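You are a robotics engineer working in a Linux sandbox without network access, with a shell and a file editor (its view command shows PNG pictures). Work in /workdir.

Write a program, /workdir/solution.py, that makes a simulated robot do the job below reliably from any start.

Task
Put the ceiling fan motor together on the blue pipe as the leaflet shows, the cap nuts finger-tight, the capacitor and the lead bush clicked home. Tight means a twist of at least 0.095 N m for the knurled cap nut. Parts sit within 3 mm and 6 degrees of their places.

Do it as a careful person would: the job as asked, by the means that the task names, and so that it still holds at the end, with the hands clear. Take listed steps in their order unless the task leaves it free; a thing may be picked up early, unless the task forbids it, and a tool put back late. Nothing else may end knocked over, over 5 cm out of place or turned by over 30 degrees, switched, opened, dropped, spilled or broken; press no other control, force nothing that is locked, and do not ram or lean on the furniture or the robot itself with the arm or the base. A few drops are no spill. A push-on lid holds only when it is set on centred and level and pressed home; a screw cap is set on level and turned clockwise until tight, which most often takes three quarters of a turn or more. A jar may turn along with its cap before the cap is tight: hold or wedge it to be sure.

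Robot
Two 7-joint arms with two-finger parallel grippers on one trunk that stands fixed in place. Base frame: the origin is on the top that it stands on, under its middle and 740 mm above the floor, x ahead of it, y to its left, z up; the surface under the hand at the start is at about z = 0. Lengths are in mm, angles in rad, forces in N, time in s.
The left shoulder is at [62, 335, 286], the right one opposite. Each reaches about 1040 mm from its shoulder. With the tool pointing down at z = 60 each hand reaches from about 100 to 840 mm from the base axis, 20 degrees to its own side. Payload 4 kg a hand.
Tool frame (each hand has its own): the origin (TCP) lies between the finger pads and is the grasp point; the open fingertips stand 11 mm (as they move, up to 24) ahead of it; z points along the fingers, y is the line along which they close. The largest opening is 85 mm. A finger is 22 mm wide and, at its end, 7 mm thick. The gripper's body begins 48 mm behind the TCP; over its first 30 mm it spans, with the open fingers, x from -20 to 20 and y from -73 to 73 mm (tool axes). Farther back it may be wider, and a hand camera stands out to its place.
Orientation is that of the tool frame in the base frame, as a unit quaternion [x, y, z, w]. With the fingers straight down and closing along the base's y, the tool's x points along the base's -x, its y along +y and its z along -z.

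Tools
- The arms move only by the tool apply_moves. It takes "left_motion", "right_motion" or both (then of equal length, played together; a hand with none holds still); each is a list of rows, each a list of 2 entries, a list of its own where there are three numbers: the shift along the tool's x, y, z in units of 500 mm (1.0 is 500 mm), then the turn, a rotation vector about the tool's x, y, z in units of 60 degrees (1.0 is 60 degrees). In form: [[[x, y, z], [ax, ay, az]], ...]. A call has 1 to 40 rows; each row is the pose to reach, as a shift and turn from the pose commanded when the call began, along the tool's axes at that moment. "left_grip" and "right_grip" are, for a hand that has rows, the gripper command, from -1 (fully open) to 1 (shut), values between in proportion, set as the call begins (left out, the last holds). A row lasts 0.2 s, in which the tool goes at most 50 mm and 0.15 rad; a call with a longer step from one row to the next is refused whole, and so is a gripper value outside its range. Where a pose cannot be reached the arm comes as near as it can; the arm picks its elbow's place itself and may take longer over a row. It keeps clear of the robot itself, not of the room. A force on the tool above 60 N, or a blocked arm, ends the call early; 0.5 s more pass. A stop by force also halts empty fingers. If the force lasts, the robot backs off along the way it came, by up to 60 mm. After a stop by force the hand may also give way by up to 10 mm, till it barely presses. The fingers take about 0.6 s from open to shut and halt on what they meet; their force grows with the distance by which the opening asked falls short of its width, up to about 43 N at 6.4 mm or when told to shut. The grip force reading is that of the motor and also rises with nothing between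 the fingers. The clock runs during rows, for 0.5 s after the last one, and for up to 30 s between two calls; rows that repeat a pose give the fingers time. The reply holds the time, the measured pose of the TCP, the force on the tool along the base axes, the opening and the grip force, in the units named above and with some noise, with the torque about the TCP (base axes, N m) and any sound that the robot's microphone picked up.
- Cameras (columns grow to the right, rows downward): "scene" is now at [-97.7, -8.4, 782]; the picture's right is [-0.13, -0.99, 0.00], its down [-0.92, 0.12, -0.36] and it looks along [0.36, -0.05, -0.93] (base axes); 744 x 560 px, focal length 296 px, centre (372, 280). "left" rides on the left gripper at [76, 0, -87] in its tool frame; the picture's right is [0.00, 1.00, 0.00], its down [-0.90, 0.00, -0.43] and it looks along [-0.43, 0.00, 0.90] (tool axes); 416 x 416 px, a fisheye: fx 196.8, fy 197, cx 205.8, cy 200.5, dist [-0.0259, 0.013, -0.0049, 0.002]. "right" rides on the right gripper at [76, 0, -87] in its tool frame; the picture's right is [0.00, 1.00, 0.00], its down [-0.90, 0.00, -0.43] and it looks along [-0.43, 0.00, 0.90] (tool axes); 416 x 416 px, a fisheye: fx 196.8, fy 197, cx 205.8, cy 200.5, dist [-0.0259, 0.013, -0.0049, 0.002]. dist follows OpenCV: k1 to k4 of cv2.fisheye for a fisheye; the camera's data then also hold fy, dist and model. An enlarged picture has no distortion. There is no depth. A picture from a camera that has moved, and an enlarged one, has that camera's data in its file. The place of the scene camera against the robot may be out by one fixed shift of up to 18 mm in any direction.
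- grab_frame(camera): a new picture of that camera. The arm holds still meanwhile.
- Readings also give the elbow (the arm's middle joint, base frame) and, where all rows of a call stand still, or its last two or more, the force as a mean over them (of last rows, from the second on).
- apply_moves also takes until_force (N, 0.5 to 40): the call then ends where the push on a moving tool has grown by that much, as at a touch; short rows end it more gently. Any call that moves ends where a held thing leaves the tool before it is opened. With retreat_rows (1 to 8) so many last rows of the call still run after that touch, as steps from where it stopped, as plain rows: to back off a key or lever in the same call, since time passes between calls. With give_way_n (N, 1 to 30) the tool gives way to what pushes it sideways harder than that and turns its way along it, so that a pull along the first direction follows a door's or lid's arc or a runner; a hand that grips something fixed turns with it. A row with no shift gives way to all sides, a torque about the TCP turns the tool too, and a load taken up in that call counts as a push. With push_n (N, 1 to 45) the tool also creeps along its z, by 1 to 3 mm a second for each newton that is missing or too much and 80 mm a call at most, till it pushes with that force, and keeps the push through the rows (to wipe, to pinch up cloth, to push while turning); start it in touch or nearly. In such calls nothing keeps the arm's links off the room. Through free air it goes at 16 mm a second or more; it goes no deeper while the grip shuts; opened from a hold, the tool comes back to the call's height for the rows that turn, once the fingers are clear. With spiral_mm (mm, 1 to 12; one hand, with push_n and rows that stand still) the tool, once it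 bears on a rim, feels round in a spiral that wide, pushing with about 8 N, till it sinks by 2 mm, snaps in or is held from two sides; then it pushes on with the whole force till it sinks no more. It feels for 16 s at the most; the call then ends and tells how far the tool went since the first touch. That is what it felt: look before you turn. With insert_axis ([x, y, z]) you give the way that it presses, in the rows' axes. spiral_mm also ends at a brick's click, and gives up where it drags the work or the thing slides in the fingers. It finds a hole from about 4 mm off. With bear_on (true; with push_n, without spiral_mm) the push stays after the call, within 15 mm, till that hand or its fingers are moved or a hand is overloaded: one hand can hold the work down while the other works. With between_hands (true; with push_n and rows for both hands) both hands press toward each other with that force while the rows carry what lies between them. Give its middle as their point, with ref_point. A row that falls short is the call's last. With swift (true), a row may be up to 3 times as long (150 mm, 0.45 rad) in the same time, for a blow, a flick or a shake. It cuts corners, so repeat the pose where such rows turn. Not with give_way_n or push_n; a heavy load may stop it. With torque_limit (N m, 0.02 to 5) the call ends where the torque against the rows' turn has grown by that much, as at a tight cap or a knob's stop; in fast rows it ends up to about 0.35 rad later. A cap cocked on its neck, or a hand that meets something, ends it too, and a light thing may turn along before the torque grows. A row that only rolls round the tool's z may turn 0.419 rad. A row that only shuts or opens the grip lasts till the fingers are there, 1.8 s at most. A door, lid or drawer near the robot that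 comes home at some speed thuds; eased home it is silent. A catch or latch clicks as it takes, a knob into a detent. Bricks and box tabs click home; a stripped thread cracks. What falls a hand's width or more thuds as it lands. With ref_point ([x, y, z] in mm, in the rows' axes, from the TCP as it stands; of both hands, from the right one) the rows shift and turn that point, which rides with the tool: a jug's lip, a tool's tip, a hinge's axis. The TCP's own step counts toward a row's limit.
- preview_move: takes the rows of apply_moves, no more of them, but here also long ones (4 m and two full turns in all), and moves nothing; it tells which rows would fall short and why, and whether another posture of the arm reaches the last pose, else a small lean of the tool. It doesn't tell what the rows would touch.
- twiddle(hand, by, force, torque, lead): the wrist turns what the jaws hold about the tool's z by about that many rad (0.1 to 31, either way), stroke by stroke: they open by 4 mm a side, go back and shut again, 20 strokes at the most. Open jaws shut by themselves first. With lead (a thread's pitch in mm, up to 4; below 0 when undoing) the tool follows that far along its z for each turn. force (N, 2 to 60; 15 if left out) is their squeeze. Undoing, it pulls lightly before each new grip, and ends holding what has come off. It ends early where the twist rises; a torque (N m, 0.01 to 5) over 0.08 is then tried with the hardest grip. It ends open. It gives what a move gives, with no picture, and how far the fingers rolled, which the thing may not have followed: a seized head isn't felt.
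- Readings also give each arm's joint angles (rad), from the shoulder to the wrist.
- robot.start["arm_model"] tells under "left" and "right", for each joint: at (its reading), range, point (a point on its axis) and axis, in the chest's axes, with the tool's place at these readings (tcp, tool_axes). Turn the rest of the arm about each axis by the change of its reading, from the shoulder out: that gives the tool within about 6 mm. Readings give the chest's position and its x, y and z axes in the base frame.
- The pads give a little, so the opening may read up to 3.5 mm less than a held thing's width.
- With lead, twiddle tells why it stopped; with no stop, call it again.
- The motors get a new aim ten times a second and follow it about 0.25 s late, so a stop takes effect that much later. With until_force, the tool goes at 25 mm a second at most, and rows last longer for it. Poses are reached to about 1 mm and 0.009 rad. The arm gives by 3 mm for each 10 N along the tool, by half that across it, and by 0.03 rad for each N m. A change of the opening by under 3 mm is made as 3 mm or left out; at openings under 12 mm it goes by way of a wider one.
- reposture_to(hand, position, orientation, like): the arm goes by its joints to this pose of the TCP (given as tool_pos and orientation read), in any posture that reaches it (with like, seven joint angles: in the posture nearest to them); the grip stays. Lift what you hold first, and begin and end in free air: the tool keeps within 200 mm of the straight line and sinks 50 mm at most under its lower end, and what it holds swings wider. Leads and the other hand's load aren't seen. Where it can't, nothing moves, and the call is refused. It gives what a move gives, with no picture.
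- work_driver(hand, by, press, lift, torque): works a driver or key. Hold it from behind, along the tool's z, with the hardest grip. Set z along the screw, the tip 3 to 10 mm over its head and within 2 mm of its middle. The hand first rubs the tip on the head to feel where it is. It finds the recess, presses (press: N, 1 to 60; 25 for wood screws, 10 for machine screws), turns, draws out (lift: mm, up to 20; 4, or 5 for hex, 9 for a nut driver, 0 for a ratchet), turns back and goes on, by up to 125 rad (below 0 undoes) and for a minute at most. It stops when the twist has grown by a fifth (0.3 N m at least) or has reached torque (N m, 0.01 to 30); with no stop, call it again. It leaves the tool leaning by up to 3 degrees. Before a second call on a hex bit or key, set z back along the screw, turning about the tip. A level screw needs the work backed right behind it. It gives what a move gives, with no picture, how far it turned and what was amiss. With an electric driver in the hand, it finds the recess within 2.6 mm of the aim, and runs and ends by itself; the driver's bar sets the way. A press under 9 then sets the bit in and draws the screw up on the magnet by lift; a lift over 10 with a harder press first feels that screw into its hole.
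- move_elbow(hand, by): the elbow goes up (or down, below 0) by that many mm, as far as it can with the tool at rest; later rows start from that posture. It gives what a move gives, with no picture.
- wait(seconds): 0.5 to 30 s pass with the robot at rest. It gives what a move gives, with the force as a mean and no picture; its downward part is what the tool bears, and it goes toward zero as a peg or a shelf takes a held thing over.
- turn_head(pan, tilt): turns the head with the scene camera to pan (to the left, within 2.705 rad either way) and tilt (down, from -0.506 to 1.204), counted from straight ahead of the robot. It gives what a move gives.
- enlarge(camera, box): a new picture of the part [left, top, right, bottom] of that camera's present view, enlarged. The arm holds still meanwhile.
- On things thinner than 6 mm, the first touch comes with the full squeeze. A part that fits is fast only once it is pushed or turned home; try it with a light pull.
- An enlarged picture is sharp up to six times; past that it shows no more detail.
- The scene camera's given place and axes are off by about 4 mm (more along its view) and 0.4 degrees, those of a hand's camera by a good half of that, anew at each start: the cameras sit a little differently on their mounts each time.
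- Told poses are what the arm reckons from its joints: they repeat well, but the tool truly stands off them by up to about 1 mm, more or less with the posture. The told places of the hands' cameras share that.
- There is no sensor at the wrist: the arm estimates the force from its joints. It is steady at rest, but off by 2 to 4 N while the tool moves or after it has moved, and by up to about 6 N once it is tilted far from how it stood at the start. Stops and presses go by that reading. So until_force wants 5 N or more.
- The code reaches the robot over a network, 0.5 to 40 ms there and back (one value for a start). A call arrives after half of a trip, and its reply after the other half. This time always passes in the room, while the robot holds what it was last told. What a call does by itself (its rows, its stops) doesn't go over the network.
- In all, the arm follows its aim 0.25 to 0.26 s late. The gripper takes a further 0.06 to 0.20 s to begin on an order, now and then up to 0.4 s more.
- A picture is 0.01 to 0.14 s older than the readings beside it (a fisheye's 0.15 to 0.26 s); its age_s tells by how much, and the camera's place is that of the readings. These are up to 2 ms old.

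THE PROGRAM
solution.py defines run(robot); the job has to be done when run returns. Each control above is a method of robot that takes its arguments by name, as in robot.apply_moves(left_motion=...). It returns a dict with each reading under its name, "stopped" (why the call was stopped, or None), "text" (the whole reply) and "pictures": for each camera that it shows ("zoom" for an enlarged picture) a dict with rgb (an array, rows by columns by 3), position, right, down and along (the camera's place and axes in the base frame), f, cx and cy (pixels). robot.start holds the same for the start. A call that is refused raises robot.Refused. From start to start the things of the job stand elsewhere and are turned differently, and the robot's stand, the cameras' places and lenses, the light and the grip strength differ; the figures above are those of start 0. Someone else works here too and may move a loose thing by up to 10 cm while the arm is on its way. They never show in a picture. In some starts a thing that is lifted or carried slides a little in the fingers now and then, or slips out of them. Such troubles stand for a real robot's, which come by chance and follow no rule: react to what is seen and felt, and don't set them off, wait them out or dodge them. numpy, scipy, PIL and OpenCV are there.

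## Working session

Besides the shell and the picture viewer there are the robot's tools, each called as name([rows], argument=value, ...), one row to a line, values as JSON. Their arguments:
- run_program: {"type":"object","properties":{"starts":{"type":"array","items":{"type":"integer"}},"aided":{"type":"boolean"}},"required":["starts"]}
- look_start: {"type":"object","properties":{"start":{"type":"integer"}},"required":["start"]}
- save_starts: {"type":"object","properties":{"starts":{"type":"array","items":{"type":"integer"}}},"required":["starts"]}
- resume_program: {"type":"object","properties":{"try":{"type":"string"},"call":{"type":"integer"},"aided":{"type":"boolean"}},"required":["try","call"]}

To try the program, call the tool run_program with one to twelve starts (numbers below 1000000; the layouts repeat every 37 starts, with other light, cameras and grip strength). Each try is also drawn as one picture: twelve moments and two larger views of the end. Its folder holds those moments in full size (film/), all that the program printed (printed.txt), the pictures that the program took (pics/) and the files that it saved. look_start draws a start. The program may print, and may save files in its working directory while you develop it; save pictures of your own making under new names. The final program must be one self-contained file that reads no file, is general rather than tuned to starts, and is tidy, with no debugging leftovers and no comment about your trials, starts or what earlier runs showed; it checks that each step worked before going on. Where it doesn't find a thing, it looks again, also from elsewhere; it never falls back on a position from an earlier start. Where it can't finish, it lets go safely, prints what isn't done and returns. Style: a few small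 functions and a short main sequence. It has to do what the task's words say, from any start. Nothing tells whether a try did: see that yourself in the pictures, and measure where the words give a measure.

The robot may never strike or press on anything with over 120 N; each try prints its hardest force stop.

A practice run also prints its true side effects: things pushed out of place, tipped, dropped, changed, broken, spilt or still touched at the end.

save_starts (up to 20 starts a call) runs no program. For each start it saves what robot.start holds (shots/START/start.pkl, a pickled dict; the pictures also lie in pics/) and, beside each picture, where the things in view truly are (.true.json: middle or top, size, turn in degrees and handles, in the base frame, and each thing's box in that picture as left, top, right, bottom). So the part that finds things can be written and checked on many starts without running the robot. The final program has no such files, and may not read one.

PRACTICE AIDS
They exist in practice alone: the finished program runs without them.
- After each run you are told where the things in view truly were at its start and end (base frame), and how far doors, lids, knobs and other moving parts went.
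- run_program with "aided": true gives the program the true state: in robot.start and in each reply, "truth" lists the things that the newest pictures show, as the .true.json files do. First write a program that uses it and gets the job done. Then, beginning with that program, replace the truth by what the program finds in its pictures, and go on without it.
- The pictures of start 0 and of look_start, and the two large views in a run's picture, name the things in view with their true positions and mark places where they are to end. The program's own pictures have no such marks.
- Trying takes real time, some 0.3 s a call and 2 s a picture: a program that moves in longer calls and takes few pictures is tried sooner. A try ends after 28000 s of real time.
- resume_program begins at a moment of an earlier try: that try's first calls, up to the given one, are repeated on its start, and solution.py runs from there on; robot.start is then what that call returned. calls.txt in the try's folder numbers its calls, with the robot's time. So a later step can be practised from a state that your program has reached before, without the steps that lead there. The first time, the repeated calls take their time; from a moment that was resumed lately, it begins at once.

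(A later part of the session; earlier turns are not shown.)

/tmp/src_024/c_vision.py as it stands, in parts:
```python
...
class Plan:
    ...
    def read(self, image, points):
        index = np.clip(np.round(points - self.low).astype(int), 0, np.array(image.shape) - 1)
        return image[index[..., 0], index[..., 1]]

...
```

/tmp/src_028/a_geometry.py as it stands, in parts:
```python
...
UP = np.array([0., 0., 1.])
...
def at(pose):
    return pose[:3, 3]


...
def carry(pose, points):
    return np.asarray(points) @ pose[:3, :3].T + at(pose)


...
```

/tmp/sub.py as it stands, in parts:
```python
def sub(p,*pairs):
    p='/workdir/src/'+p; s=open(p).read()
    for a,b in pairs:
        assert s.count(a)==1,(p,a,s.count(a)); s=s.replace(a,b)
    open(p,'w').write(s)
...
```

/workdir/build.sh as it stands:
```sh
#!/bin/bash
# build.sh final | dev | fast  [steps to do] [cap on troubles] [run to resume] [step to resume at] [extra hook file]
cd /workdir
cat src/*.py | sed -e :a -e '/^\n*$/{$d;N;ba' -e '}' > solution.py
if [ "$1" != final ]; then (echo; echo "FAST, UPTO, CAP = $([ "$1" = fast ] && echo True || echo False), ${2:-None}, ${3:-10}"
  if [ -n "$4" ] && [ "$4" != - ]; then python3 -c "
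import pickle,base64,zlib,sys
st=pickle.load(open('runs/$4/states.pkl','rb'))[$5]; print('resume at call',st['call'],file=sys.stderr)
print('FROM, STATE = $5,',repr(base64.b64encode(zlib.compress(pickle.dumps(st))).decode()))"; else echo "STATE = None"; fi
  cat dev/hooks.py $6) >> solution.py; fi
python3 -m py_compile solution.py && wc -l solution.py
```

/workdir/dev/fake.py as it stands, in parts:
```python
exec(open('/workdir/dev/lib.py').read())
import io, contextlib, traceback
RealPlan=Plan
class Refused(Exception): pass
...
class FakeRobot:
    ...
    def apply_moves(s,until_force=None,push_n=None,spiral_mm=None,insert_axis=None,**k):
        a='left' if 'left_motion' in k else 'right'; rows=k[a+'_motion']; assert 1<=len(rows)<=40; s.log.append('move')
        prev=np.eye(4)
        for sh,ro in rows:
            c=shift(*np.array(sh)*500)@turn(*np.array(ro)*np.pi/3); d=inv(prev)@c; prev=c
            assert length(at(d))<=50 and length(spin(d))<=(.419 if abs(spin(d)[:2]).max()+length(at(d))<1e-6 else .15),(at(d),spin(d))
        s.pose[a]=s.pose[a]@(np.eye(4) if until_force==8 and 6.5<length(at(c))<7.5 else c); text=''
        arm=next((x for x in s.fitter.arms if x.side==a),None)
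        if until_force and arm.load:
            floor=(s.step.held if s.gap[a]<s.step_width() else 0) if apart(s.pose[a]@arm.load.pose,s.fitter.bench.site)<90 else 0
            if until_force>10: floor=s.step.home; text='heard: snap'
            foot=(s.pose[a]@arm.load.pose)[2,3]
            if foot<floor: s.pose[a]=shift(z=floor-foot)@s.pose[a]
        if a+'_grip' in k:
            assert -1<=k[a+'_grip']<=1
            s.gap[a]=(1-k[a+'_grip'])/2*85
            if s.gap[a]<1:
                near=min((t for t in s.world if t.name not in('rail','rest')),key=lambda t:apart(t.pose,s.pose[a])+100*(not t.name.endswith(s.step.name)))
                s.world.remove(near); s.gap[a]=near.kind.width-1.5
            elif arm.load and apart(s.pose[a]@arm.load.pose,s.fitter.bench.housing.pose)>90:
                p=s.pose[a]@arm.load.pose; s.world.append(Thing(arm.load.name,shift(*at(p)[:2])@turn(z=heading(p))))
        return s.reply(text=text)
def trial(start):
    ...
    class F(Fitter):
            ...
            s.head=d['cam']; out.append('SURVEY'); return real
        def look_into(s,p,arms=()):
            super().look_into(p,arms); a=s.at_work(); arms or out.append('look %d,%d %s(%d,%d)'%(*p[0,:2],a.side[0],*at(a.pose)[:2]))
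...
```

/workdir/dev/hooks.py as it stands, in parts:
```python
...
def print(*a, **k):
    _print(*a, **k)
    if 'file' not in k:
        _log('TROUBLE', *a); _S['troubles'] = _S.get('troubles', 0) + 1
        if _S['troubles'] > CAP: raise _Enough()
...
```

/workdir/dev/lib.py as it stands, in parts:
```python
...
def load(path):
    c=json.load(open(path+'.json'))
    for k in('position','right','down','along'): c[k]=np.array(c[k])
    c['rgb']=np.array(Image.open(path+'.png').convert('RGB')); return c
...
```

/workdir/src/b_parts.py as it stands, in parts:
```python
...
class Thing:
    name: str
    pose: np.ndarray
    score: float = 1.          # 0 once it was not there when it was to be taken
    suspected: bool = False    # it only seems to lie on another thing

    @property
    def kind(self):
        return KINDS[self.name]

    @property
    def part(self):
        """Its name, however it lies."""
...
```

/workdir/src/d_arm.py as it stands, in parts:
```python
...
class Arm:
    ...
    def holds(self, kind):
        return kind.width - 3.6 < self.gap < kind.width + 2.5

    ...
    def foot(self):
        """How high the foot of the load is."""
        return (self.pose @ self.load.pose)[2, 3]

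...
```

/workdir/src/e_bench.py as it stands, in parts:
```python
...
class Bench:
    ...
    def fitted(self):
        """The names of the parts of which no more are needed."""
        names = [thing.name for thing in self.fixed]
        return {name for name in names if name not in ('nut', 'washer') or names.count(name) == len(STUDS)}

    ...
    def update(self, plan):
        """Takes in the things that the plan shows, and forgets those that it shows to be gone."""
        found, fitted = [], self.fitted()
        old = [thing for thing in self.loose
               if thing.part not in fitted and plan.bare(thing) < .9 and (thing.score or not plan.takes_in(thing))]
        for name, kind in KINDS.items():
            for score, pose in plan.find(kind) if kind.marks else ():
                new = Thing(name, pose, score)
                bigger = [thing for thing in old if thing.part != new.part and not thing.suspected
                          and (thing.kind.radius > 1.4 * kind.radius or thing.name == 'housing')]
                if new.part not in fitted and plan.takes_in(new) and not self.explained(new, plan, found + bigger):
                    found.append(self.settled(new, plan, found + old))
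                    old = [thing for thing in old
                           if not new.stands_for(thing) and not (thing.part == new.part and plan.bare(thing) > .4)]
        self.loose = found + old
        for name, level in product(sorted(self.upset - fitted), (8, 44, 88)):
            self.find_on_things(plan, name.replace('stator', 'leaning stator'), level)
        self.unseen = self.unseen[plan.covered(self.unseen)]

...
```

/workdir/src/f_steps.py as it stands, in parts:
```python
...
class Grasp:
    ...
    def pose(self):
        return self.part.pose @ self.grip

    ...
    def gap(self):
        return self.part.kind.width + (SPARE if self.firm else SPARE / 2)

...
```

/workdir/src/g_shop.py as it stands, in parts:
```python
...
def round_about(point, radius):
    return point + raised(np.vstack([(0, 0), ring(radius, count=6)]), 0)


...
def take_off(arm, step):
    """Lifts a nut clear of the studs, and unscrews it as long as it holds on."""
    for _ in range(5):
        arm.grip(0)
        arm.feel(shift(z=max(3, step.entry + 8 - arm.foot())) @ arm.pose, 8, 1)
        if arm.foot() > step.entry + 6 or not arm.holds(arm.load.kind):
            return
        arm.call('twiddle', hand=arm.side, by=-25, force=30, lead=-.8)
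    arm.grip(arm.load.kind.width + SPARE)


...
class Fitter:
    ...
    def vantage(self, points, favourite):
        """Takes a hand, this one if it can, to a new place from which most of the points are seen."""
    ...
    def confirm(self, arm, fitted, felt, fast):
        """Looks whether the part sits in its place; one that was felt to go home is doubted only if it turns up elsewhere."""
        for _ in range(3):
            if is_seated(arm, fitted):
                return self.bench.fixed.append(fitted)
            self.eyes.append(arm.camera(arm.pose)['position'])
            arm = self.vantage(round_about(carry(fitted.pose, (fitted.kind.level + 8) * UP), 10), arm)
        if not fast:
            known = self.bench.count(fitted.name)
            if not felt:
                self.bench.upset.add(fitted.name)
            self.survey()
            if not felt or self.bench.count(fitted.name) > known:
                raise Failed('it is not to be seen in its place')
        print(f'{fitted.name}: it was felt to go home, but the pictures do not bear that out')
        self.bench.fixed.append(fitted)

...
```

```bash
cd /workdir; python3 - <<'E'
exec(open('/tmp/sub.py').read())
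sub('e_bench.py',("""        self.loose = found + old
""","""        self.loose = found + old
        for thing, other in product(self.loose, repeat=2):
            thing.suspected |= thing.part == other.part and thing.kind.radius > 20 and other.score > thing.score + .2
"""))
sub('b_parts.py',("# it only seems to lie on another thing","# it only seems to lie on another thing, or was seen better elsewhere"))
s=open('/workdir/dev/fake.py').read()
s=s.replace("""            if s.gap[a]<1:
""","""            if s.gap[a]<1 and arm.load: s.gap[a]=arm.load.kind.width-1.5
            elif s.gap[a]<1:
""").replace("s.world.remove(near); s.gap[a]=near.kind.width-1.5","s.world.remove(near); s.gap[a]=near.kind.width-1.5; DEBUG and print('grip',s.step.name,near.name,at(near.pose),at(s.pose[a]))").replace("RealPlan=Plan","RealPlan=Plan; DEBUG=os.environ.get('DEBUG')").replace("import io,","import os, io,").replace("exec(open('/workdir/dev/lib.py').read())\nimport os,","exec(open('/workdir/dev/lib.py').read())\nimport os,").replace("def look_into(s,p,arms=())","def look_into(s,p,arms=None)")
open('/workdir/dev/fake.py','w').write(s)
E
DEBUG=1 OMP_NUM_THREADS=1 timeout 400 python3 dev/fake.py 9 2>&1 | cut -c1-260 | head -30
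```

```text
grip housing housing [383.81 100.97  38.  ] [383.81 100.97  67.21]
grip spacer spacer [395.  88.   0.] [392.13  90.87  27.51]
grip housing housing [629.72 504.41   0.  ] [629.72 504.41  29.21]
grip housing bush [326.   4.   0.] [383.81 100.97  67.21]
housing: the fingers did not get it
grip housing nut [440. 202.   0.] [384.54  99.97  67.21]
housing: the fingers did not get it
grip stator leaning stator [484. -75.   0.] [ 484.   -104.02   93.81]
grip housing nut [247. 120.   0.] [384.54  99.97  67.21]
housing: the fingers did not get it
grip cover cover [442. 387.   0.] [442.   387.    34.78]
grip housing black bearing [531.  94.   0.] [384.54  99.97  67.21]
housing: the fingers did not get it
== 9 prepare 3s jumps 18 unseen 855  missing: black bearing, spacer
kdir/src/g_shop.py", line 573, in install
    self.handle(step)
    ~~~~~~~~~~~^^^^^^
  File "/workdir/dev/fake.py", line 97, in handle
    def handle(s,step): rb.step=step; super().handle(step)
                                      ~~~~~~~~~~~~~~^^^^^^
  File "/workdir/src/g_shop.py", line 540, in handle
    self.pick(step)
    ~~~~~~~~~^^^^^^
  File "/workdir/src/g_shop.py", line 411, in pick
    grasp = self.sight(step)
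  File "/workdir/src/g_shop.py", line 406, in sight
    raise Missing(f'no {step.name} was found where it can be taken')
Missing: no housing was found where it can be taken
['look 459,114 r(433,98)', 'look 139,374 r(180,303)', 'look 409,-55 r(409,-86)', 'look 209,474 r(310,300)', 'look 409,174 r(409,143)', 'look 519,104 r(475,104)', 'look 449,54 r(488,32)', 'look 99,514 l(138,536)', 'look 189,584 l(227,562)', 'look 529,84 l(568,1
```

```bash
cd /workdir; python3 - <<'E'
exec(open('/tmp/sub.py').read())
sub('g_shop.py',("""        if arm.foot() > step.entry + 6 or not arm.holds(arm.load.kind):
            return
""","""        if not arm.holds(arm.load.kind):
            break
        if arm.foot() > step.entry + 6:
            return
"""),
("""            arm = self.vantage(round_about(carry(fitted.pose, (fitted.kind.level + 8) * UP), 10), arm)
""","""            with suppress(Failed):
                arm = self.vantage(round_about(carry(fitted.pose, (fitted.kind.level + 8) * UP), 10), arm)
"""))
E
cat /tmp/n2.py | head -40; python3 /tmp/n2.py 2>&1 | tail -45 | cut -c1-200
```

```text
import re,glob,sys,numpy as np
V=lambda s:np.array([float(x) for x in s.split()])
for f in sorted(glob.glob('/workdir/runs/028*/log.txt')):
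    L=[l for l in open(f) if ' . ' in l and ' F [' in l]
    P=[V(re.findall(r'\[([^\]]*)\]',l)[0]) for l in L]; F=[V(re.findall(r'F \[([^\]]*)\]',l)[0]) for l in L]
    for i,l in enumerate(L):
        if "'until_force': 8" in l and "'until_force': 7.0" in L[i-2] and 120<P[i][2]<140 and abs(P[i][2]-P[i-1][2])<7 and '{' not in L[i-1]:
            tw=[j for j in range(i+1,min(i+7,len(L))) if 'twidd' in L[j]] if 'twidd' in L[i+1] else []
            print(f.split('/')[3][4:],l.split()[0],'rest z %.1f push z %.1f F %.1f | pull dz %.1f dxy %.1f F %.1f %s|'%(P[i-2][2],P[i-1][2],F[i-1][2],P[i][2]-P[i-1][2],np.hypot(*(P[i]-P[i-1])[:2]),F[i][2],(re.findall(r'row \d+',l)or['free'])[0]),' '.join('%.1f'%np.hypot(*(P[j]-P[i])[:2]) for j in tw), 'z',' '.join('%.1f'%P[j][2] for j in tw))
start37 685 rest z 124.5 push z 124.5 F 5.5 | pull dz 4.3 dxy 1.6 F -0.1 free|  z 
start37 696 rest z 124.6 push z 124.6 F 4.6 | pull dz 3.4 dxy 1.3 F -1.2 free|  z 
start37 707 rest z 123.0 push z 122.8 F 5.9 | pull dz 0.0 dxy 0.0 F -2.1 row 8| 0.4 0.5 0.8 z 120.0 120.5 121.2
start37 743 rest z 123.5 push z 123.4 F 7.7 | pull dz 0.0 dxy 0.7 F 1.6 row 8| 1.1 0.9 0.6 z 121.1 118.0 118.0
start37 810 rest z 123.7 push z 123.6 F 3.7 | pull dz 0.1 dxy 0.9 F -0.9 row 7| 1.8 2.2 2.2 z 121.1 118.8 118.3
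start37 1033 rest z 123.1 push z 122.9 F 4.9 | pull dz 0.0 dxy 0.0 F 1.7 row 7| 0.3 0.6 1.0 z 121.4 117.8 117.1
start43 340 rest z 124.6 push z 124.7 F 7.2 | pull dz 3.6 dxy 1.7 F -1.5 free|  z 
start43 351 rest z 123.0 push z 122.6 F 6.3 | pull dz 0.0 dxy 0.8 F -6.6 free| 3.5 4.4 3.7 z 120.1 117.4 117.7
start44 334 rest z 123.0 push z 122.9 F 5.7 | pull dz 0.0 dxy 0.0 F -1.3 row 8| 0.1 0.6 0.7 z 121.3 119.1 118.5
start44 365 rest z 123.6 push z 123.5 F 6.0 | pull dz 0.0 dxy 0.0 F -6.7 free| 0.5 1.2 0.3 z 122.1 118.9 117.8
start44 415 rest z 122.8 push z 122.8 F 3.1 | pull dz 0.0 dxy 0.4 F -2.3 row 8| 1.6 2.0 1.2 z 120.6 118.4 117.5
start44 465 rest z 125.3 push z 125.1 F 5.3 | pull dz -1.6 dxy 3.0 F -4.8 row 6| 3.4 z 124.7
start44 557 rest z 123.6 push z 123.5 F 5.9 | pull dz 0.0 dxy 0.0 F -7.8 free| 0.1 0.6 0.1 z 121.8 117.1 118.4
start46 470 rest z 123.5 push z 123.3 F 5.2 | pull dz 0.1 dxy 0.1 F -1.7 row 8| 1.1 0.5 0.8 z 120.6 118.3 118.0
start46 501 rest z 123.5 push z 123.4 F 4.5 | pull dz 0.0 dxy 0.5 F -1.4 row 7| 0.1 1.0 0.9 z 121.4 118.5 118.4
start46 532 rest z 123.0 push z 122.7 F 4.4 | pull dz 0.0 dxy 0.1 F 0.3 row 7| 1.7 1.8 1.8 z 120.2 118.9 118.5
start46 604 rest z 130.8 push z 130.6 F 6.4 | pull dz 0.0 dxy 0.1 F -0.1 row 7| 3.0 z 133.6
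start49 402 rest z 123.5 push z 123.4 F 7.1 | pull dz 0.1 dxy 0.6 F 1.0 row 7| 0.8 0.2 0.7 z 121.5 118.3 119.1
start49 436 rest z 123.3 push z 123.1 F 8.4 | pull dz 0.1 dxy 0.1 F 2.8 row 7| 0.8 1.0 0.9 z 120.4 119.4 117.1
start49 467 rest z 123.0 push z 122.8 F 9.1 | pull dz 0.0 dxy 0.1 F 2.7 row 8| 0.4 0.8 0.4 z 120.0 117.9 118.0
start49 520 rest z 123.2 push z 123.1 F 6.6 | pull dz 0.0 dxy 0.0 F 0.4 row 7| 0.5 0.1 0.3 z 121.0 118.3 118.4
start50 355 rest z 123.4 push z 123.3 F 5.2 | pull dz 0.1 dxy 0.0 F -0.4 row 7| 1.2 0.7 1.4 z 121.3 117.6 118.6
start50 407 rest z 122.8 push z 122.7 F 5.2 | pull dz 0.0 dxy 0.0 F -2.7 row 7| 0.3 0.7 0.4 z 120.5 119.0 117.0
start65 308 rest z 123.5 push z 123.3 F 6.6 | pull dz 0.0 dxy 0.1 F 0.9 row 8| 1.4 1.7 1.0 z 120.5 119.7 117.7
start65 339 rest z 123.5 push z 123.0 F 7.9 | pull dz 0.0 dxy 0.0 F 2.0 row 7| 0.6 0.4 0.4 z 120.2 118.2 118.3
start65 395 rest z 123.4 push z 123.2 F 6.7 | pull dz 0.1 dxy 0.0 F -0.4 row 7| 0.4 1.1 1.1 z 120.8 118.5 118.3
start65 431 rest z 123.4 push z 123.3 F 6.2 | pull dz 0.0 dxy 0.0 F 0.1 row 8| 0.2 0.4 0.1 z 121.9 118.3 117.5
start66 506 rest z 123.3 push z 123.0 F 2.9 | pull dz 0.1 dxy 0.2 F 0.9 row 7| 1.0 0.4 0.5 z 119.5 120.4 119.7
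start66 537 rest z 122.9 push z 122.7 F 7.9 | pull dz 0.0 dxy 0.0 F 1.0 row 7| 0.6 0.5 0.5 z 119.0 117.4 117.8
start66 568 rest z 122.8 push z 122.6 F 6.5 | pull dz 0.0 dxy 0.0 F 0.7 row 6| 0.5 0.6 0.5 z 118.7 118.4 117.0
start66 618 rest z 122.5 push z 122.3 F 6.5 | pull dz 0.0 dxy 0.0 F 1.7 row 7| 0.7 1.3 1.7 z 120.3 117.2 118.0
start67 299 rest z 123.7 push z 123.2 F 5.6 | pull dz 0.0 dxy 0.1 F -3.1 row 8| 1.1 1.4 0.8 z 122.3 119.8 118.9
start67 330 rest z 123.1 push z 122.7 F 6.2 | pull dz 0.0 dxy 0.0 F -7.6 free| 1.4 2.0 1.9 z 120.5 118.8 117.4
start67 382 rest z 123.3 push z 123.0 F 2.7 | pull dz 0.0 dxy 0.1 F -2.1 row 8| 0.5 0.3 0.5 z 120.2 118.5 118.7
start67 432 rest z 123.8 push z 123.6 F 5.3 | pull dz 0.1 dxy 0.0 F -3.2 free| 1.0 1.6 1.6 z 121.9 119.1 118.8
```

```bash
cd /workdir; cp -r src /tmp/src_030; OMP_NUM_THREADS=1 timeout 300 python3 dev/fake.py 1 3 2>&1 | cut -c1-160 | tail -24; ./build.sh dev None 25
```

```text
  nut             0.9s j2 m20 p5 r pick nut lean 0 swing 1.3 
  nut             4.4s j6 m31 p7 r pick nut lean 10 swing 0.7; set down [275. -15.]; r pick nut lean 0 swing 1.0 
  nut             2.1s j6 m31 p7 r pick nut lean 20 swing 1.3; set down [275. -15.]; r pick nut lean 0 swing 1.0 
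  clip            0.2s j6 m15 p5 l pick clip lean 0 swing -1.4 
  capacitor       1.8s j13 m40 p8 r pick lying capacitor lean 10 swing 0.5; set down [275. -40.]; r pick lying capacitor lean 25 swing 0.6; set down [200. 210.]
  bush            1.3s j3 m15 p5 r pick bush lean 0 swing 0.6 
== 3 prepare 3s jumps 18 unseen 858 rest(FALSE 414,-207) missing: 
  stock   0.0s 
  black bearing   1.0s j4 m14 p5 r pick black bearing lean 0 swing 0.1 
  stator          2.0s j7 m14 p7 l pick stator lean 10 swing -1.2 
  spacer          1.7s j5 m16 p5 r pick spacer lean 0 swing 0.0 
  blue bearing    1.1s j3 m15 p5 r pick blue bearing lean 0 swing 1.2 
  cover           0.8s j3 m15 p6 r pick cover lean 0 swing 0.9 
  washer          0.6s j3 m15 p5 r pick washer lean 0 swing 1.3 
  washer          0.7s j3 m15 p5 r pick washer lean 0 swing 1.2 
  washer          0.5s j2 m16 p5 r pick washer lean 0 swing 1.2 
  washer          0.4s j3 m15 p5 r pick washer lean 0 swing 1.3 
  nut             1.1s j3 m19 p5 r pick nut lean 0 swing 1.1 
  nut             1.7s j5 m20 p5 l pick nut lean 0 swing 0.0 
  nut             2.0s j3 m19 p5 l pick nut lean 0 swing -1.0 
  nut             2.2s j9 m32 p7 r pick nut lean 20 swing 1.3; set down [205.  -2.]; r pick nut lean 0 swing 1.2 
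  clip            0.2s j3 m15 p5 r pick clip lean 0 swing 0.7 
  capacitor       1.9s j8 m27 p7 r pick lying capacitor lean 25 swing -0.5; set down [330. 273.]; r pick capacitor lean 0 swing 1.2 
  bush            1.1s j5 m16 p5 l pick bush lean 0 swing -1.2 
1840 solution.py
```

run_program(starts=[87,96,100,90,83,80,74,76,79,82,84,89], aided=true)

```text
start 87: the program ran to its end; ended at 1708 s after 603 calls; force stops 0; side effects: none; picture: runs/030_start87/film.png
truly, at the start (base frame, mm): black-sealed bearing middle [227.0, -29.0, 5.0], turned -156.0 degrees; rewound fan stator middle [186.0, -146.0, 59.0], turned -147.0 degrees; brass spacer middle [356.0, -182.0, 5.0], turned 20.0 degrees; blue-sealed bearing middle [156.0, 18.0, 6.0], turned -3.0 degrees; brown top cover middle [342.0, 289.0, 12.0], turned -95.0 degrees; red fibre washer middle [172.0, 407.0, 17.0], turned -80.0 degrees; red fibre washer middle [179.0, 368.0, 17.0], turned -80.0 degrees; red fibre washer middle [187.0, 328.0, 17.0], turned -80.0 degrees; red fibre washer middle [194.0, 289.0, 17.0], turned -80.0 degrees; capacitor clip middle [474.0, -242.0, 8.0], turned -167.0 degrees; knurled cap nut middle [112.0, 390.0, 8.0], turned 34.0 degrees; knurled cap nut middle [333.0, 455.0, 8.0], turned -168.0 degrees; knurled cap nut middle [183.0, 87.0, 8.0], turned 49.0 degrees; knurled cap nut middle [-50.0, 382.0, 8.0], turned -101.0 degrees; white running capacitor middle [248.0, -270.0, 14.0], turned -164.0 degrees; black lead bush middle [51.0, -249.0, 7.0], turned -120.0 degrees
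truly, at the end (base frame, mm): black-sealed bearing middle [285.0, 95.0, 49.0], turned -157.0 degrees; rewound fan stator middle [285.0, 95.0, 104.0], turned -161.0 degrees; brass spacer middle [285.0, 95.0, 86.0], turned 30.0 degrees; blue-sealed bearing middle [285.0, 96.0, 96.0], turned 61.0 degrees; brown top cover middle [284.0, 95.0, 95.0], turned -90.0 degrees; red fibre washer middle [337.0, 149.0, 88.0], turned -172.0 degrees; red fibre washer middle [232.0, 41.0, 88.0], turned 23.0 degrees; red fibre washer middle [231.0, 148.0, 88.0], turned -46.0 degrees; red fibre washer middle [339.0, 43.0, 88.0], turned -52.0 degrees; capacitor clip middle [286.0, 76.0, 119.0], turned -87.0 degrees; knurled cap nut middle [232.0, 41.0, 97.0], turned 149.0 degrees; knurled cap nut middle [339.0, 42.0, 97.0], turned 104.0 degrees; knurled cap nut middle [338.0, 149.0, 97.0], turned 8.0 degrees; white running capacitor middle [287.0, 63.0, 139.0], turned -73.0 degrees; black lead bush middle [285.0, 95.0, 160.0], turned 22.0 degrees

start 96: the program ran to its end; ended at 2022 s after 751 calls; force stops 0; side effects: none; picture: runs/030_start96/film.png
truly, at the start (base frame, mm): rewound fan stator middle [169.0, -153.0, 60.0], turned -93.0 degrees; brass spacer middle [396.0, 122.0, 5.0], turned 164.0 degrees; blue-sealed bearing middle [364.0, -49.0, 6.0], turned 146.0 degrees; brown top cover middle [363.0, 362.0, 12.0], turned 105.0 degrees; red fibre washer middle [173.0, 380.0, 17.0], turned -78.0 degrees; red fibre washer middle [181.0, 341.0, 17.0], turned -78.0 degrees; red fibre washer middle [189.0, 302.0, 17.0], turned -78.0 degrees; red fibre washer middle [197.0, 263.0, 17.0], turned -78.0 degrees; capacitor clip middle [424.0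, -165.0, 8.0], turned 23.0 degrees; knurled cap nut middle [229.0, 167.0, 8.0], turned -30.0 degrees; knurled cap nut middle [106.0, 57.0, 8.0], turned -159.0 degrees; knurled cap nut middle [102.0, 259.0, 8.0], turned -152.0 degrees; knurled cap nut middle [276.0, 175.0, 8.0], turned -145.0 degrees; white running capacitor middle [288.0, -234.0, 14.0], turned -124.0 degrees; black lead bush middle [72.0, -254.0, 7.0], turned 106.0 degrees; stator rest middle [325.0, -155.0, 13.0], turned -90.0 degrees
truly, at the end (base frame, mm): rewound fan stator middle [285.0, 44.0, 104.0], turned -152.0 degrees; brass spacer middle [285.0, 43.0, 86.0], turned 121.0 degrees; blue-sealed bearing middle [285.0, 44.0, 96.0], turned 125.0 degrees; brown top cover middle [285.0, 43.0, 95.0], turned 90.0 degrees; red fibre washer middle [231.0, -9.0, 88.0], turned 100.0 degrees; red fibre washer middle [338.0, 96.0, 88.0], turned 10.0 degrees; red fibre washer middle [232.0, 98.0, 88.0], turned -46.0 degrees; red fibre washer middle [338.0, -10.0, 88.0], turned -47.0 degrees; capacitor clip middle [285.0, 24.0, 119.0], turned -90.0 degrees; knurled cap nut middle [338.0, -10.0, 97.0], turned -50.0 degrees; knurled cap nut middle [231.0, -9.0, 97.0], turned -121.0 degrees; knurled cap nut middle [338.0, 97.0, 97.0], turned -117.0 degrees; knurled cap nut middle [232.0, 98.0, 97.0], turned 103.0 degrees; white running capacitor middle [285.0, 11.0, 139.0], turned 75.0 degrees; black lead bush middle [285.0, 44.0, 160.0], turned 110.0 degrees
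washer: the arm cannot get there
washer: the arm cannot get there

start 100: the program ran to its end; ended at 1883 s after 718 calls; force stops 0; side effects: none; picture: runs/030_start100/film.png
truly, at the start (base frame, mm): black-sealed bearing middle [289.0, -55.0, 5.0], turned -35.0 degrees; rewound fan stator middle [222.0, 54.0, 59.0], turned -164.0 degrees; brass spacer middle [437.0, 188.0, 5.0], turned 61.0 degrees; blue-sealed bearing middle [546.0, -259.0, 6.0], turned -42.0 degrees; brown top cover middle [461.0, 403.0, 12.0], turned -97.0 degrees; red fibre washer middle [318.0, 356.0, 17.0], turned -102.0 degrees; red fibre washer middle [309.0, 317.0, 17.0], turned -102.0 degrees; red fibre washer middle [301.0, 278.0, 17.0], turned -102.0 degrees; red fibre washer middle [293.0, 239.0, 17.0], turned -102.0 degrees; capacitor clip middle [266.0, -288.0, 8.0], turned 177.0 degrees; knurled cap nut middle [159.0, 283.0, 8.0], turned 35.0 degrees; knurled cap nut middle [327.0, 166.0, 8.0], turned -113.0 degrees; knurled cap nut middle [373.0, 282.0, 8.0], turned -14.0 degrees; white running capacitor middle [490.0, -74.0, 14.0], turned 123.0 degrees; studded rotor housing middle [385.0, 95.0, 68.0], turned -90.0 degrees; stator rest middle [425.0, -105.0, 13.0], turned -90.0 degrees
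truly, at the end (base frame, mm): black-sealed bearing middle [385.0, 94.0, 49.0], turned -35.0 degrees; rewound fan stator middle [385.0, 94.0, 104.0], turned -104.0 degrees; brass spacer middle [385.0, 94.0, 86.0], turned 105.0 degrees; blue-sealed bearing middle [385.0, 94.0, 96.0], turned 18.0 degrees; brown top cover middle [385.0, 93.0, 95.0], turned -91.0 degrees; red fibre washer middle [439.0, 146.0, 88.0], turned -136.0 degrees; red fibre washer middle [331.0, 41.0, 88.0], turned -135.0 degrees; red fibre washer middle [333.0, 148.0, 88.0], turned -46.0 degrees; red fibre washer middle [437.0, 39.0, 88.0], turned 135.0 degrees; capacitor clip middle [384.0, 75.0, 119.0], turned -93.0 degrees; knurled cap nut middle [331.0, 41.0, 97.0], turned 45.0 degrees; knurled cap nut middle [437.0, 39.0, 97.0], turned 156.0 degrees; knurled cap nut middle [439.0, 146.0, 97.0], turned -94.0 degrees; knurled cap nut middle [333.0, 148.0, 97.0], turned -48.0 degrees; white running capacitor middle [384.0, 62.0, 139.0], turned -20.0 degrees; black lead bush middle [385.0, 94.0, 160.0], turned 21.0 degrees
nut: the thread did not take

start 90: the program ran to its end; ended at 1908 s after 728 calls; force stops 0; side effects: none; picture: runs/030_start90/film.png
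truly, at the start (base frame, mm): black-sealed bearing middle [282.0, -161.0, 5.0], turned -159.0 degrees; rewound fan stator middle [288.0, 145.0, 59.0], turned 132.0 degrees; brass spacer middle [475.0, 8.0, 5.0], turned 167.0 degrees; blue-sealed bearing middle [417.0, -55.0, 6.0], turned 156.0 degrees; brown top cover middle [774.0, -103.0, 12.0], turned 169.0 degrees; capacitor clip middle [561.0, -154.0, 8.0], turned 0.0 degrees; white running capacitor middle [144.0, -64.0, 14.0], turned 164.0 degrees; black lead bush middle [512.0, 143.0, 7.0], turned 29.0 degrees; studded rotor housing middle [545.0, -35.0, 68.0], turned -180.0 degrees; stator rest middle [345.0, -75.0, 13.0], turned 180.0 degrees; motor leaflet middle [545.0, -329.0, 133.0], turned 180.0 degrees; washer rest middle [755.0, 63.0, 8.0], turned -179.0 degrees
truly, at the end (base frame, mm): black-sealed bearing middle [544.0, -35.0, 49.0], turned -136.0 degrees; rewound fan stator middle [545.0, -35.0, 104.0], turned 58.0 degrees; brass spacer middle [545.0, -34.0, 86.0], turned 165.0 degrees; blue-sealed bearing middle [544.0, -35.0, 96.0], turned 153.0 degrees; brown top cover middle [544.0, -34.0, 95.0], turned -180.0 degrees; red fibre washer middle [490.0, 18.0, 88.0], turned 135.0 degrees; capacitor clip middle [525.0, -35.0, 119.0], turned -179.0 degrees; knurled cap nut middle [597.0, 19.0, 97.0], turned 1.0 degrees; knurled cap nut middle [491.0, -89.0, 97.0], turned 144.0 degrees; knurled cap nut middle [490.0, 18.0, 97.0], turned -124.0 degrees; knurled cap nut middle [598.0, -88.0, 97.0], turned -151.0 degrees; white running capacitor middle [512.0, -35.0, 138.0], turned -9.0 degrees; black lead bush middle [545.0, -35.0, 160.0], turned -21.0 degrees
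housing: stopped in row 3 (right hand): the held thing left the tool; the commanded pose is now the measured one
black bearing: the fingers did not get it
capacitor: stopped (left hand): the held thing left the tool; the commanded pose is now the measured one

start 83: the program ran to its end; ended at 1837 s after 685 calls; force stops 0; side effects: none; picture: runs/030_start83/film.png
truly, at the start (base frame, mm): black-sealed bearing middle [531.0, 94.0, 5.0], turned -133.0 degrees; rewound fan stator middle [484.0, -75.0, 64.0], turned -20.0 degrees; blue-sealed bearing middle [336.0, -197.0, 6.0], turned -15.0 degrees; brown top cover middle [442.0, 387.0, 12.0], turned -89.0 degrees; red fibre washer middle [275.0, 362.0, 17.0], turned -75.0 degrees; red fibre washer middle [286.0, 323.0, 17.0], turned -75.0 degrees; red fibre washer middle [297.0, 285.0, 17.0], turned -75.0 degrees; red fibre washer middle [307.0, 246.0, 17.0], turned -75.0 degrees; capacitor clip middle [205.0, -75.0, 8.0], turned 94.0 degrees; knurled cap nut middle [240.0, 442.0, 8.0], turned 127.0 degrees; knurled cap nut middle [247.0, 120.0, 8.0], turned 90.0 degrees; knurled cap nut middle [194.0, 247.0, 8.0], turned -54.0 degrees; knurled cap nut middle [440.0, 202.0, 8.0], turned 48.0 degrees; white running capacitor middle [124.0, -23.0, 14.0], turned 53.0 degrees; black lead bush middle [326.0, 4.0, 7.0], turned 34.0 degrees; studded rotor housing middle [385.0, 95.0, 68.0], turned -90.0 degrees
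truly, at the end (base frame, mm): black-sealed bearing middle [386.0, 95.0, 49.0], turned -179.0 degrees; rewound fan stator middle [386.0, 95.0, 104.0], turned 9.0 degrees; blue-sealed bearing middle [385.0, 95.0, 96.0], turned 15.0 degrees; brown top cover middle [386.0, 95.0, 95.0], turned -89.0 degrees; red fibre washer middle [438.0, 148.0, 88.0], turned 172.0 degrees; red fibre washer middle [332.0, 147.0, 88.0], turned 135.0 degrees; red fibre washer middle [333.0, 40.0, 88.0], turned -137.0 degrees; red fibre washer middle [440.0, 42.0, 88.0], turned 111.0 degrees; capacitor clip middle [385.0, 75.0, 119.0], turned -91.0 degrees; knurled cap nut middle [439.0, 148.0, 97.0], turned 65.0 degrees; knurled cap nut middle [440.0, 41.0, 97.0], turned 8.0 degrees; knurled cap nut middle [333.0, 40.0, 97.0], turned -60.0 degrees; knurled cap nut middle [332.0, 147.0, 97.0], turned -30.0 degrees; white running capacitor middle [385.0, 62.0, 139.0], turned 78.0 degrees; black lead bush middle [386.0, 95.0, 160.0], turned 68.0 degrees
housing: stopped (left hand): the held thing left the tool; the commanded pose is now the measured one
capacitor: the arm finds no way there

start 80: the program ran to its end; ended at 1566 s after 553 calls; force stops 0; side effects: none; picture: runs/030_start80/film.png
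truly, at the start (base frame, mm): black-sealed bearing middle [190.0, -225.0, 5.0], turned 15.0 degrees; rewound fan stator middle [192.0, -329.0, 59.0], turned 160.0 degrees; brass spacer middle [213.0, -462.0, 5.0], turned -157.0 degrees; blue-sealed bearing middle [90.0, -39.0, 6.0], turned 73.0 degrees; brown top cover middle [484.0, 265.0, 12.0], turned 95.0 degrees; red fibre washer middle [186.0, 177.0, 17.0], turned -104.0 degrees; red fibre washer middle [177.0, 138.0, 17.0], turned -104.0 degrees; red fibre washer middle [167.0, 99.0, 17.0], turned -104.0 degrees; red fibre washer middle [157.0, 61.0, 17.0], turned -104.0 degrees; capacitor clip middle [420.0, -361.0, 8.0], turned -178.0 degrees; knurled cap nut middle [280.0, -175.0, 8.0], turned 132.0 degrees; knurled cap nut middle [243.0, -99.0, 8.0], turned -178.0 degrees; knurled cap nut middle [225.0, 230.0, 8.0], turned 115.0 degrees; knurled cap nut middle [220.0, -56.0, 8.0], turned 70.0 degrees; white running capacitor middle [473.0, -133.0, 14.0], turned -122.0 degrees; black lead bush middle [180.0, -122.0, 7.0], turned 168.0 degrees
truly, at the end (base frame, mm): black-sealed bearing middle [334.0, -55.0, 49.0], turned 15.0 degrees; rewound fan stator middle [334.0, -55.0, 104.0], turned -124.0 degrees; brass spacer middle [334.0, -55.0, 86.0], turned -167.0 degrees; blue-sealed bearing middle [333.0, -55.0, 96.0], turned 135.0 degrees; brown top cover middle [333.0, -55.0, 95.0], turned 0.0 degrees; red fibre washer middle [281.0, -108.0, 88.0], turned -136.0 degrees; red fibre washer middle [388.0, -108.0, 88.0], turned 134.0 degrees; red fibre washer middle [387.0, -1.0, 88.0], turned -169.0 degrees; red fibre washer middle [280.0, -2.0, 88.0], turned -45.0 degrees; capacitor clip middle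 [334.0, -74.0, 119.0], turned -90.0 degrees; knurled cap nut middle [280.0, -2.0, 97.0], turned 146.0 degrees; knurled cap nut middle [387.0, -1.0, 97.0], turned 158.0 degrees; knurled cap nut middle [388.0, -108.0, 97.0], turned 162.0 degrees; knurled cap nut middle [281.0, -109.0, 97.0], turned 103.0 degrees; white running capacitor middle [334.0, -87.0, 140.0], turned -117.0 degrees; black lead bush middle [334.0, -55.0, 160.0], turned 157.0 degrees

start 74: the program ran to its end; ended at 2272 s after 891 calls; force stops 1, the hardest at 60 N; side effects: none; picture: runs/030_start74/film.png
truly, at the start (base frame, mm): black-sealed bearing middle [115.0, -56.0, 5.0], turned -92.0 degrees; rewound fan stator middle [302.0, -177.0, 62.0], turned -136.0 degrees; brass spacer middle [323.0, -408.0, 5.0], turned 39.0 degrees; blue-sealed bearing middle [323.0, -303.0, 6.0], turned 82.0 degrees; brown top cover middle [396.0, 237.0, 12.0], turned -87.0 degrees; red fibre washer middle [189.0, 195.0, 17.0], turned -111.0 degrees; red fibre washer middle [175.0, 157.0, 17.0], turned -111.0 degrees; red fibre washer middle [161.0, 120.0, 17.0], turned -111.0 degrees; red fibre washer middle [146.0, 83.0, 17.0], turned -111.0 degrees; capacitor clip middle [221.0, -54.0, 8.0], turned 3.0 degrees; knurled cap nut middle [148.0, 417.0, 8.0], turned -70.0 degrees; knurled cap nut middle [207.0, 24.0, 8.0], turned 130.0 degrees; knurled cap nut middle [210.0, -107.0, 8.0], turned 166.0 degrees; white running capacitor middle [439.0, -163.0, 14.0], turned 95.0 degrees; black lead bush middle [444.0, -212.0, 7.0], turned -7.0 degrees; studded rotor housing middle [335.0, -5.0, 68.0], turned -90.0 degrees
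truly, at the end (base frame, mm): black-sealed bearing middle [335.0, -5.0, 49.0], turned -61.0 degrees; rewound fan stator middle [336.0, -5.0, 104.0], turned -79.0 degrees; brass spacer middle [336.0, -4.0, 86.0], turned 89.0 degrees; blue-sealed bearing middle [335.0, -5.0, 96.0], turned 146.0 degrees; brown top cover middle [336.0, -4.0, 95.0], turned 178.0 degrees; red fibre washer middle [281.0, -57.0, 88.0], turned -137.0 degrees; red fibre washer middle [283.0, 49.0, 88.0], turned -36.0 degrees; red fibre washer middle [390.0, 47.0, 88.0], turned -135.0 degrees; red fibre washer middle [389.0, -60.0, 88.0], turned 132.0 degrees; capacitor clip middle [320.0, -40.0, 102.0], turned -48.0 degrees; knurled cap nut middle [281.0, -57.0, 97.0], turned -32.0 degrees; knurled cap nut middle [388.0, -59.0, 97.0], turned 121.0 degrees; knurled cap nut middle [283.0, 50.0, 97.0], turned 12.0 degrees; white running capacitor middle [332.0, -42.0, 127.0], turned 73.0 degrees; black lead bush middle [336.0, -5.0, 160.0], turned 43.0 degrees
nut: stopped in row 3 (right hand): the held thing left the tool; the commanded pose is now the measured one
black bearing: the fingers did not get it
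black bearing: it slipped out
nut: the thread did not take
clip: the fingers did not get it
capacitor: it did not click

start 76: the program ran to its end; ended at 1719 s after 613 calls; force stops 0; side effects: none; picture: runs/030_start76/film.png
truly, at the start (base frame, mm): black-sealed bearing middle [235.0, 165.0, 5.0], turned -121.0 degrees; rewound fan stator middle [357.0, -85.0, 63.0], turned 10.0 degrees; blue-sealed bearing middle [514.0, 8.0, 6.0], turned 68.0 degrees; brown top cover middle [470.0, 454.0, 12.0], turned 86.0 degrees; red fibre washer middle [339.0, 496.0, 17.0], turned -90.0 degrees; red fibre washer middle [338.0, 456.0, 17.0], turned -90.0 degrees; red fibre washer middle [338.0, 416.0, 17.0], turned -90.0 degrees; red fibre washer middle [338.0, 376.0, 17.0], turned -90.0 degrees; capacitor clip middle [185.0, 32.0, 8.0], turned 59.0 degrees; knurled cap nut middle [309.0, 243.0, 8.0], turned -140.0 degrees; knurled cap nut middle [287.0, 287.0, 8.0], turned 124.0 degrees; knurled cap nut middle [478.0, 257.0, 8.0], turned -174.0 degrees; knurled cap nut middle [386.0, 283.0, 8.0], turned 96.0 degrees; white running capacitor middle [199.0, -60.0, 14.0], turned -18.0 degrees; black lead bush middle [508.0, 190.0, 7.0], turned 168.0 degrees; studded rotor housing middle [385.0, 145.0, 68.0], turned -90.0 degrees
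truly, at the end (base frame, mm): black-sealed bearing middle [384.0, 144.0, 49.0], turned -121.0 degrees; rewound fan stator middle [384.0, 144.0, 104.0], turned 57.0 degrees; blue-sealed bearing middle [384.0, 144.0, 96.0], turned 27.0 degrees; brown top cover middle [385.0, 144.0, 95.0], turned 0.0 degrees; red fibre washer middle [438.0, 90.0, 88.0], turned 136.0 degrees; red fibre washer middle [331.0, 197.0, 88.0], turned -46.0 degrees; red fibre washer middle [331.0, 90.0, 88.0], turned -134.0 degrees; red fibre washer middle [438.0, 197.0, 88.0], turned -137.0 degrees; capacitor clip middle [384.0, 125.0, 119.0], turned -90.0 degrees; knurled cap nut middle [331.0, 90.0, 97.0], turned -77.0 degrees; knurled cap nut middle [438.0, 197.0, 97.0], turned 93.0 degrees; knurled cap nut middle [438.0, 90.0, 97.0], turned 111.0 degrees; knurled cap nut middle [331.0, 197.0, 97.0], turned 156.0 degrees; white running capacitor middle [384.0, 112.0, 139.0], turned 133.0 degrees; black lead bush middle [384.0, 144.0, 160.0], turned 95.0 degrees

start 79: the program ran to its end; ended at 1832 s after 666 calls; force stops 0; side effects: none; picture: runs/030_start79/film.png
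truly, at the start (base frame, mm): rewound fan stator middle [248.0, -60.0, 59.0], turned 60.0 degrees; brass spacer middle [454.0, -107.0, 5.0], turned -83.0 degrees; blue-sealed bearing middle [410.0, 55.0, 6.0], turned -95.0 degrees; brown top cover middle [392.0, 358.0, 12.0], turned -85.0 degrees; red fibre washer middle [220.0, 435.0, 17.0], turned -81.0 degrees; red fibre washer middle [226.0, 395.0, 17.0], turned -81.0 degrees; red fibre washer middle [232.0, 356.0, 17.0], turned -81.0 degrees; red fibre washer middle [239.0, 316.0, 17.0], turned -81.0 degrees; capacitor clip middle [366.0, -170.0, 8.0], turned -64.0 degrees; knurled cap nut middle [199.0, 246.0, 8.0], turned 158.0 degrees; knurled cap nut middle [350.0, 486.0, 8.0], turned -79.0 degrees; knurled cap nut middle [51.0, 213.0, 8.0], turned -105.0 degrees; knurled cap nut middle [243.0, 43.0, 8.0], turned 87.0 degrees; white running capacitor middle [117.0, 45.0, 14.0], turned 96.0 degrees; black lead bush middle [166.0, -150.0, 7.0], turned -29.0 degrees; studded rotor housing middle [335.0, 145.0, 68.0], turned -90.0 degrees
truly, at the end (base frame, mm): rewound fan stator middle [334.0, 146.0, 104.0], turned 135.0 degrees; brass spacer middle [334.0, 146.0, 86.0], turned -15.0 degrees; brown top cover middle [334.0, 146.0, 95.0], turned 179.0 degrees; red fibre washer middle [389.0, 198.0, 88.0], turned -136.0 degrees; red fibre washer middle [279.0, 94.0, 88.0], turned -138.0 degrees; red fibre washer middle [282.0, 201.0, 88.0], turned 133.0 degrees; red fibre washer middle [386.0, 92.0, 88.0], turned -45.0 degrees; capacitor clip middle [334.0, 127.0, 119.0], turned -90.0 degrees; knurled cap nut middle [279.0, 94.0, 97.0], turned 119.0 degrees; knurled cap nut middle [282.0, 201.0, 97.0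], turned -162.0 degrees; knurled cap nut middle [389.0, 198.0, 97.0], turned 99.0 degrees; knurled cap nut middle [386.0, 91.0, 97.0], turned 148.0 degrees; white running capacitor middle [334.0, 114.0, 139.0], turned 123.0 degrees; black lead bush middle [334.0, 146.0, 160.0], turned -24.0 degrees

start 82: the program ran to its end; ended at 764 s after 328 calls; force stops 0; side effects: fm shell tipped; picture: runs/030_start82/film.png
truly, at the start (base frame, mm): black-sealed bearing middle [246.0, -275.0, 5.0], turned 90.0 degrees; rewound fan stator middle [250.0, -110.0, 59.0], turned -131.0 degrees; brass spacer middle [299.0, -96.0, 5.0], turned -47.0 degrees; blue-sealed bearing middle [247.0, 17.0, 6.0], turned 58.0 degrees; brown top cover middle [421.0, 328.0, 12.0], turned 3.0 degrees; red fibre washer middle [228.0, 312.0, 17.0], turned -90.0 degrees; red fibre washer middle [228.0, 272.0, 17.0], turned -90.0 degrees; red fibre washer middle [228.0, 232.0, 17.0], turned -90.0 degrees; red fibre washer middle [228.0, 192.0, 17.0], turned -90.0 degrees; capacitor clip middle [468.0, -332.0, 8.0], turned 151.0 degrees; knurled cap nut middle [439.0, 466.0, 8.0], turned -163.0 degrees; knurled cap nut middle [162.0, 46.0, 8.0], turned -33.0 degrees; knurled cap nut middle [382.0, 196.0, 8.0], turned 90.0 degrees; knurled cap nut middle [449.0, 88.0, 8.0], turned -146.0 degrees; white running capacitor middle [394.0, -244.0, 14.0], turned -133.0 degrees; black lead bush middle [302.0, -299.0, 7.0], turned -90.0 degrees
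truly, at the end (base frame, mm): black-sealed bearing middle [246.0, -275.0, 5.0], turned 90.0 degrees; rewound fan stator middle [553.0, 499.0, 59.0], turned -101.0 degrees; brass spacer middle [299.0, -96.0, 5.0], turned -47.0 degrees; blue-sealed bearing middle [247.0, 17.0, 6.0], turned 58.0 degrees; brown top cover middle [154.0, -153.0, 12.0], turned -89.0 degrees; red fibre washer middle [228.0, 312.0, 16.0], turned -89.0 degrees; red fibre washer middle [228.0, 272.0, 16.0], turned -90.0 degrees; red fibre washer middle [231.0, 233.0, 16.0], turned -89.0 degrees; red fibre washer middle [228.0, 192.0, 16.0], turned -90.0 degrees; capacitor clip middle [468.0, -332.0, 8.0], turned 151.0 degrees; knurled cap nut middle [439.0, 466.0, 8.0], turned -163.0 degrees; knurled cap nut middle [162.0, 46.0, 8.0], turned -33.0 degrees; knurled cap nut middle [382.0, 196.0, 8.0], turned 90.0 degrees; knurled cap nut middle [449.0, 88.0, 8.0], turned -146.0 degrees; white running capacitor middle [394.0, -244.0, 14.0], turned -133.0 degrees; black lead bush middle [302.0, -299.0, 7.0], turned -90.0 degrees
housing: stopped (left hand): the held thing left the tool; the commanded pose is now the measured one
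Stopped, since no housing was found where it can be taken. Not fitted: black bearing, stator, spacer, blue bearing, cover, washer, washer, washer, washer, nut, nut, nut, nut, clip, capacitor, bush

start 84: the program ran to its end; ended at 2186 s after 885 calls; force stops 0; side effects: none; picture: runs/030_start84/film.png
truly, at the start (base frame, mm): black-sealed bearing middle [120.0, 2.0, 5.0], turned -15.0 degrees; rewound fan stator middle [311.0, -213.0, 59.0], turned -29.0 degrees; brass spacer middle [450.0, -42.0, 5.0], turned 77.0 degrees; brown top cover middle [506.0, 428.0, 12.0], turned 98.0 degrees; red fibre washer middle [324.0, 296.0, 17.0], turned -94.0 degrees; red fibre washer middle [321.0, 256.0, 17.0], turned -94.0 degrees; red fibre washer middle [319.0, 216.0, 17.0], turned -94.0 degrees; capacitor clip middle [559.0, -275.0, 8.0], turned -100.0 degrees; knurled cap nut middle [316.0, 348.0, 8.0], turned 98.0 degrees; knurled cap nut middle [280.0, 33.0, 8.0], turned -135.0 degrees; knurled cap nut middle [274.0, 114.0, 8.0], turned 150.0 degrees; white running capacitor middle [507.0, -171.0, 14.0], turned 114.0 degrees; black lead bush middle [141.0, -112.0, 7.0], turned -151.0 degrees; studded rotor housing middle [385.0, 95.0, 68.0], turned -90.0 degrees; motor leaflet middle [664.0, 96.0, 133.0], turned -92.0 degrees; stator rest middle [371.0, -129.0, 13.0], turned -88.0 degrees
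truly, at the end (base frame, mm): black-sealed bearing middle [386.0, 95.0, 49.0], turned -10.0 degrees; rewound fan stator middle [386.0, 95.0, 104.0], turned -54.0 degrees; brass spacer middle [386.0, 95.0, 86.0], turned 77.0 degrees; blue-sealed bearing middle [386.0, 95.0, 96.0], turned 69.0 degrees; brown top cover middle [386.0, 95.0, 95.0], turned 91.0 degrees; red fibre washer middle [333.0, 40.0, 88.0], turned -135.0 degrees; red fibre washer middle [439.0, 41.0, 88.0], turned -44.0 degrees; red fibre washer middle [332.0, 148.0, 88.0], turned -47.0 degrees; red fibre washer middle [439.0, 148.0, 88.0], turned 179.0 degrees; capacitor clip middle [389.0, 65.0, 115.0], turned -114.0 degrees; knurled cap nut middle [333.0, 41.0, 97.0], turned -167.0 degrees; knurled cap nut middle [439.0, 42.0, 97.0], turned 147.0 degrees; knurled cap nut middle [438.0, 148.0, 97.0], turned 17.0 degrees; knurled cap nut middle [332.0, 147.0, 97.0], turned 103.0 degrees; white running capacitor middle [374.0, 49.0, 132.0], turned -71.0 degrees; black lead bush middle [386.0, 95.0, 160.0], turned -114.0 degrees
black bearing: it slipped out
nut: the fingers did not get it
capacitor: it did not click
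capacitor: it was felt to go home, but the pictures do not bear that out
bush: it slipped out
bush: stopped in row 5 (left hand): the held thing left the tool; the commanded pose is now the measured one
bush: it is not there as expected

start 89: the program ran to its end; ended at 1850 s after 672 calls; force stops 0; side effects: none; picture: runs/030_start89/film.png
truly, at the start (base frame, mm): black-sealed bearing middle [388.0, 139.0, 5.0], turned 119.0 degrees; rewound fan stator middle [387.0, -129.0, 60.0], turned -24.0 degrees; brass spacer middle [526.0, -257.0, 5.0], turned 28.0 degrees; blue-sealed bearing middle [244.0, -74.0, 6.0], turned 8.0 degrees; brown top cover middle [395.0, 265.0, 12.0], turned -90.0 degrees; red fibre washer middle [225.0, 310.0, 17.0], turned -103.0 degrees; red fibre washer middle [216.0, 271.0, 17.0], turned -103.0 degrees; red fibre washer middle [208.0, 232.0, 17.0], turned -103.0 degrees; red fibre washer middle [199.0, 193.0, 17.0], turned -103.0 degrees; capacitor clip middle [521.0, -360.0, 8.0], turned 148.0 degrees; knurled cap nut middle [264.0, 451.0, 8.0], turned -83.0 degrees; knurled cap nut middle [502.0, 246.0, 8.0], turned 8.0 degrees; knurled cap nut middle [197.0, 39.0, 8.0], turned -124.0 degrees; white running capacitor middle [326.0, -307.0, 14.0], turned 177.0 degrees; black lead bush middle [196.0, 76.0, 7.0], turned 20.0 degrees; studded rotor housing middle [335.0, 45.0, 68.0], turned -90.0 degrees
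truly, at the end (base frame, mm): black-sealed bearing middle [334.0, 46.0, 49.0], turned 73.0 degrees; rewound fan stator middle [334.0, 46.0, 104.0], turned 15.0 degrees; brass spacer middle [334.0, 46.0, 86.0], turned 87.0 degrees; blue-sealed bearing middle [334.0, 45.0, 96.0], turned 29.0 degrees; brown top cover middle [334.0, 45.0, 95.0], turned -92.0 degrees; red fibre washer middle [389.0, 98.0, 88.0], turned -132.0 degrees; red fibre washer middle [279.0, -6.0, 88.0], turned -137.0 degrees; red fibre washer middle [282.0, 100.0, 88.0], turned -44.0 degrees; red fibre washer middle [386.0, -10.0, 88.0], turned 138.0 degrees; capacitor clip middle [340.0, -32.0, 97.0], turned 133.0 degrees; knurled cap nut middle [389.0, 97.0, 97.0], turned -44.0 degrees; knurled cap nut middle [279.0, -6.0, 97.0], turned -31.0 degrees; knurled cap nut middle [282.0, 100.0, 97.0], turned -34.0 degrees; knurled cap nut middle [386.0, -10.0, 97.0], turned 146.0 degrees; white running capacitor middle [330.0, -28.0, 118.0], turned 81.0 degrees; black lead bush middle [334.0, 46.0, 160.0], turned -33.0 degrees
capacitor: it did not click
capacitor: it was felt to go home, but the pictures do not bear that out
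```

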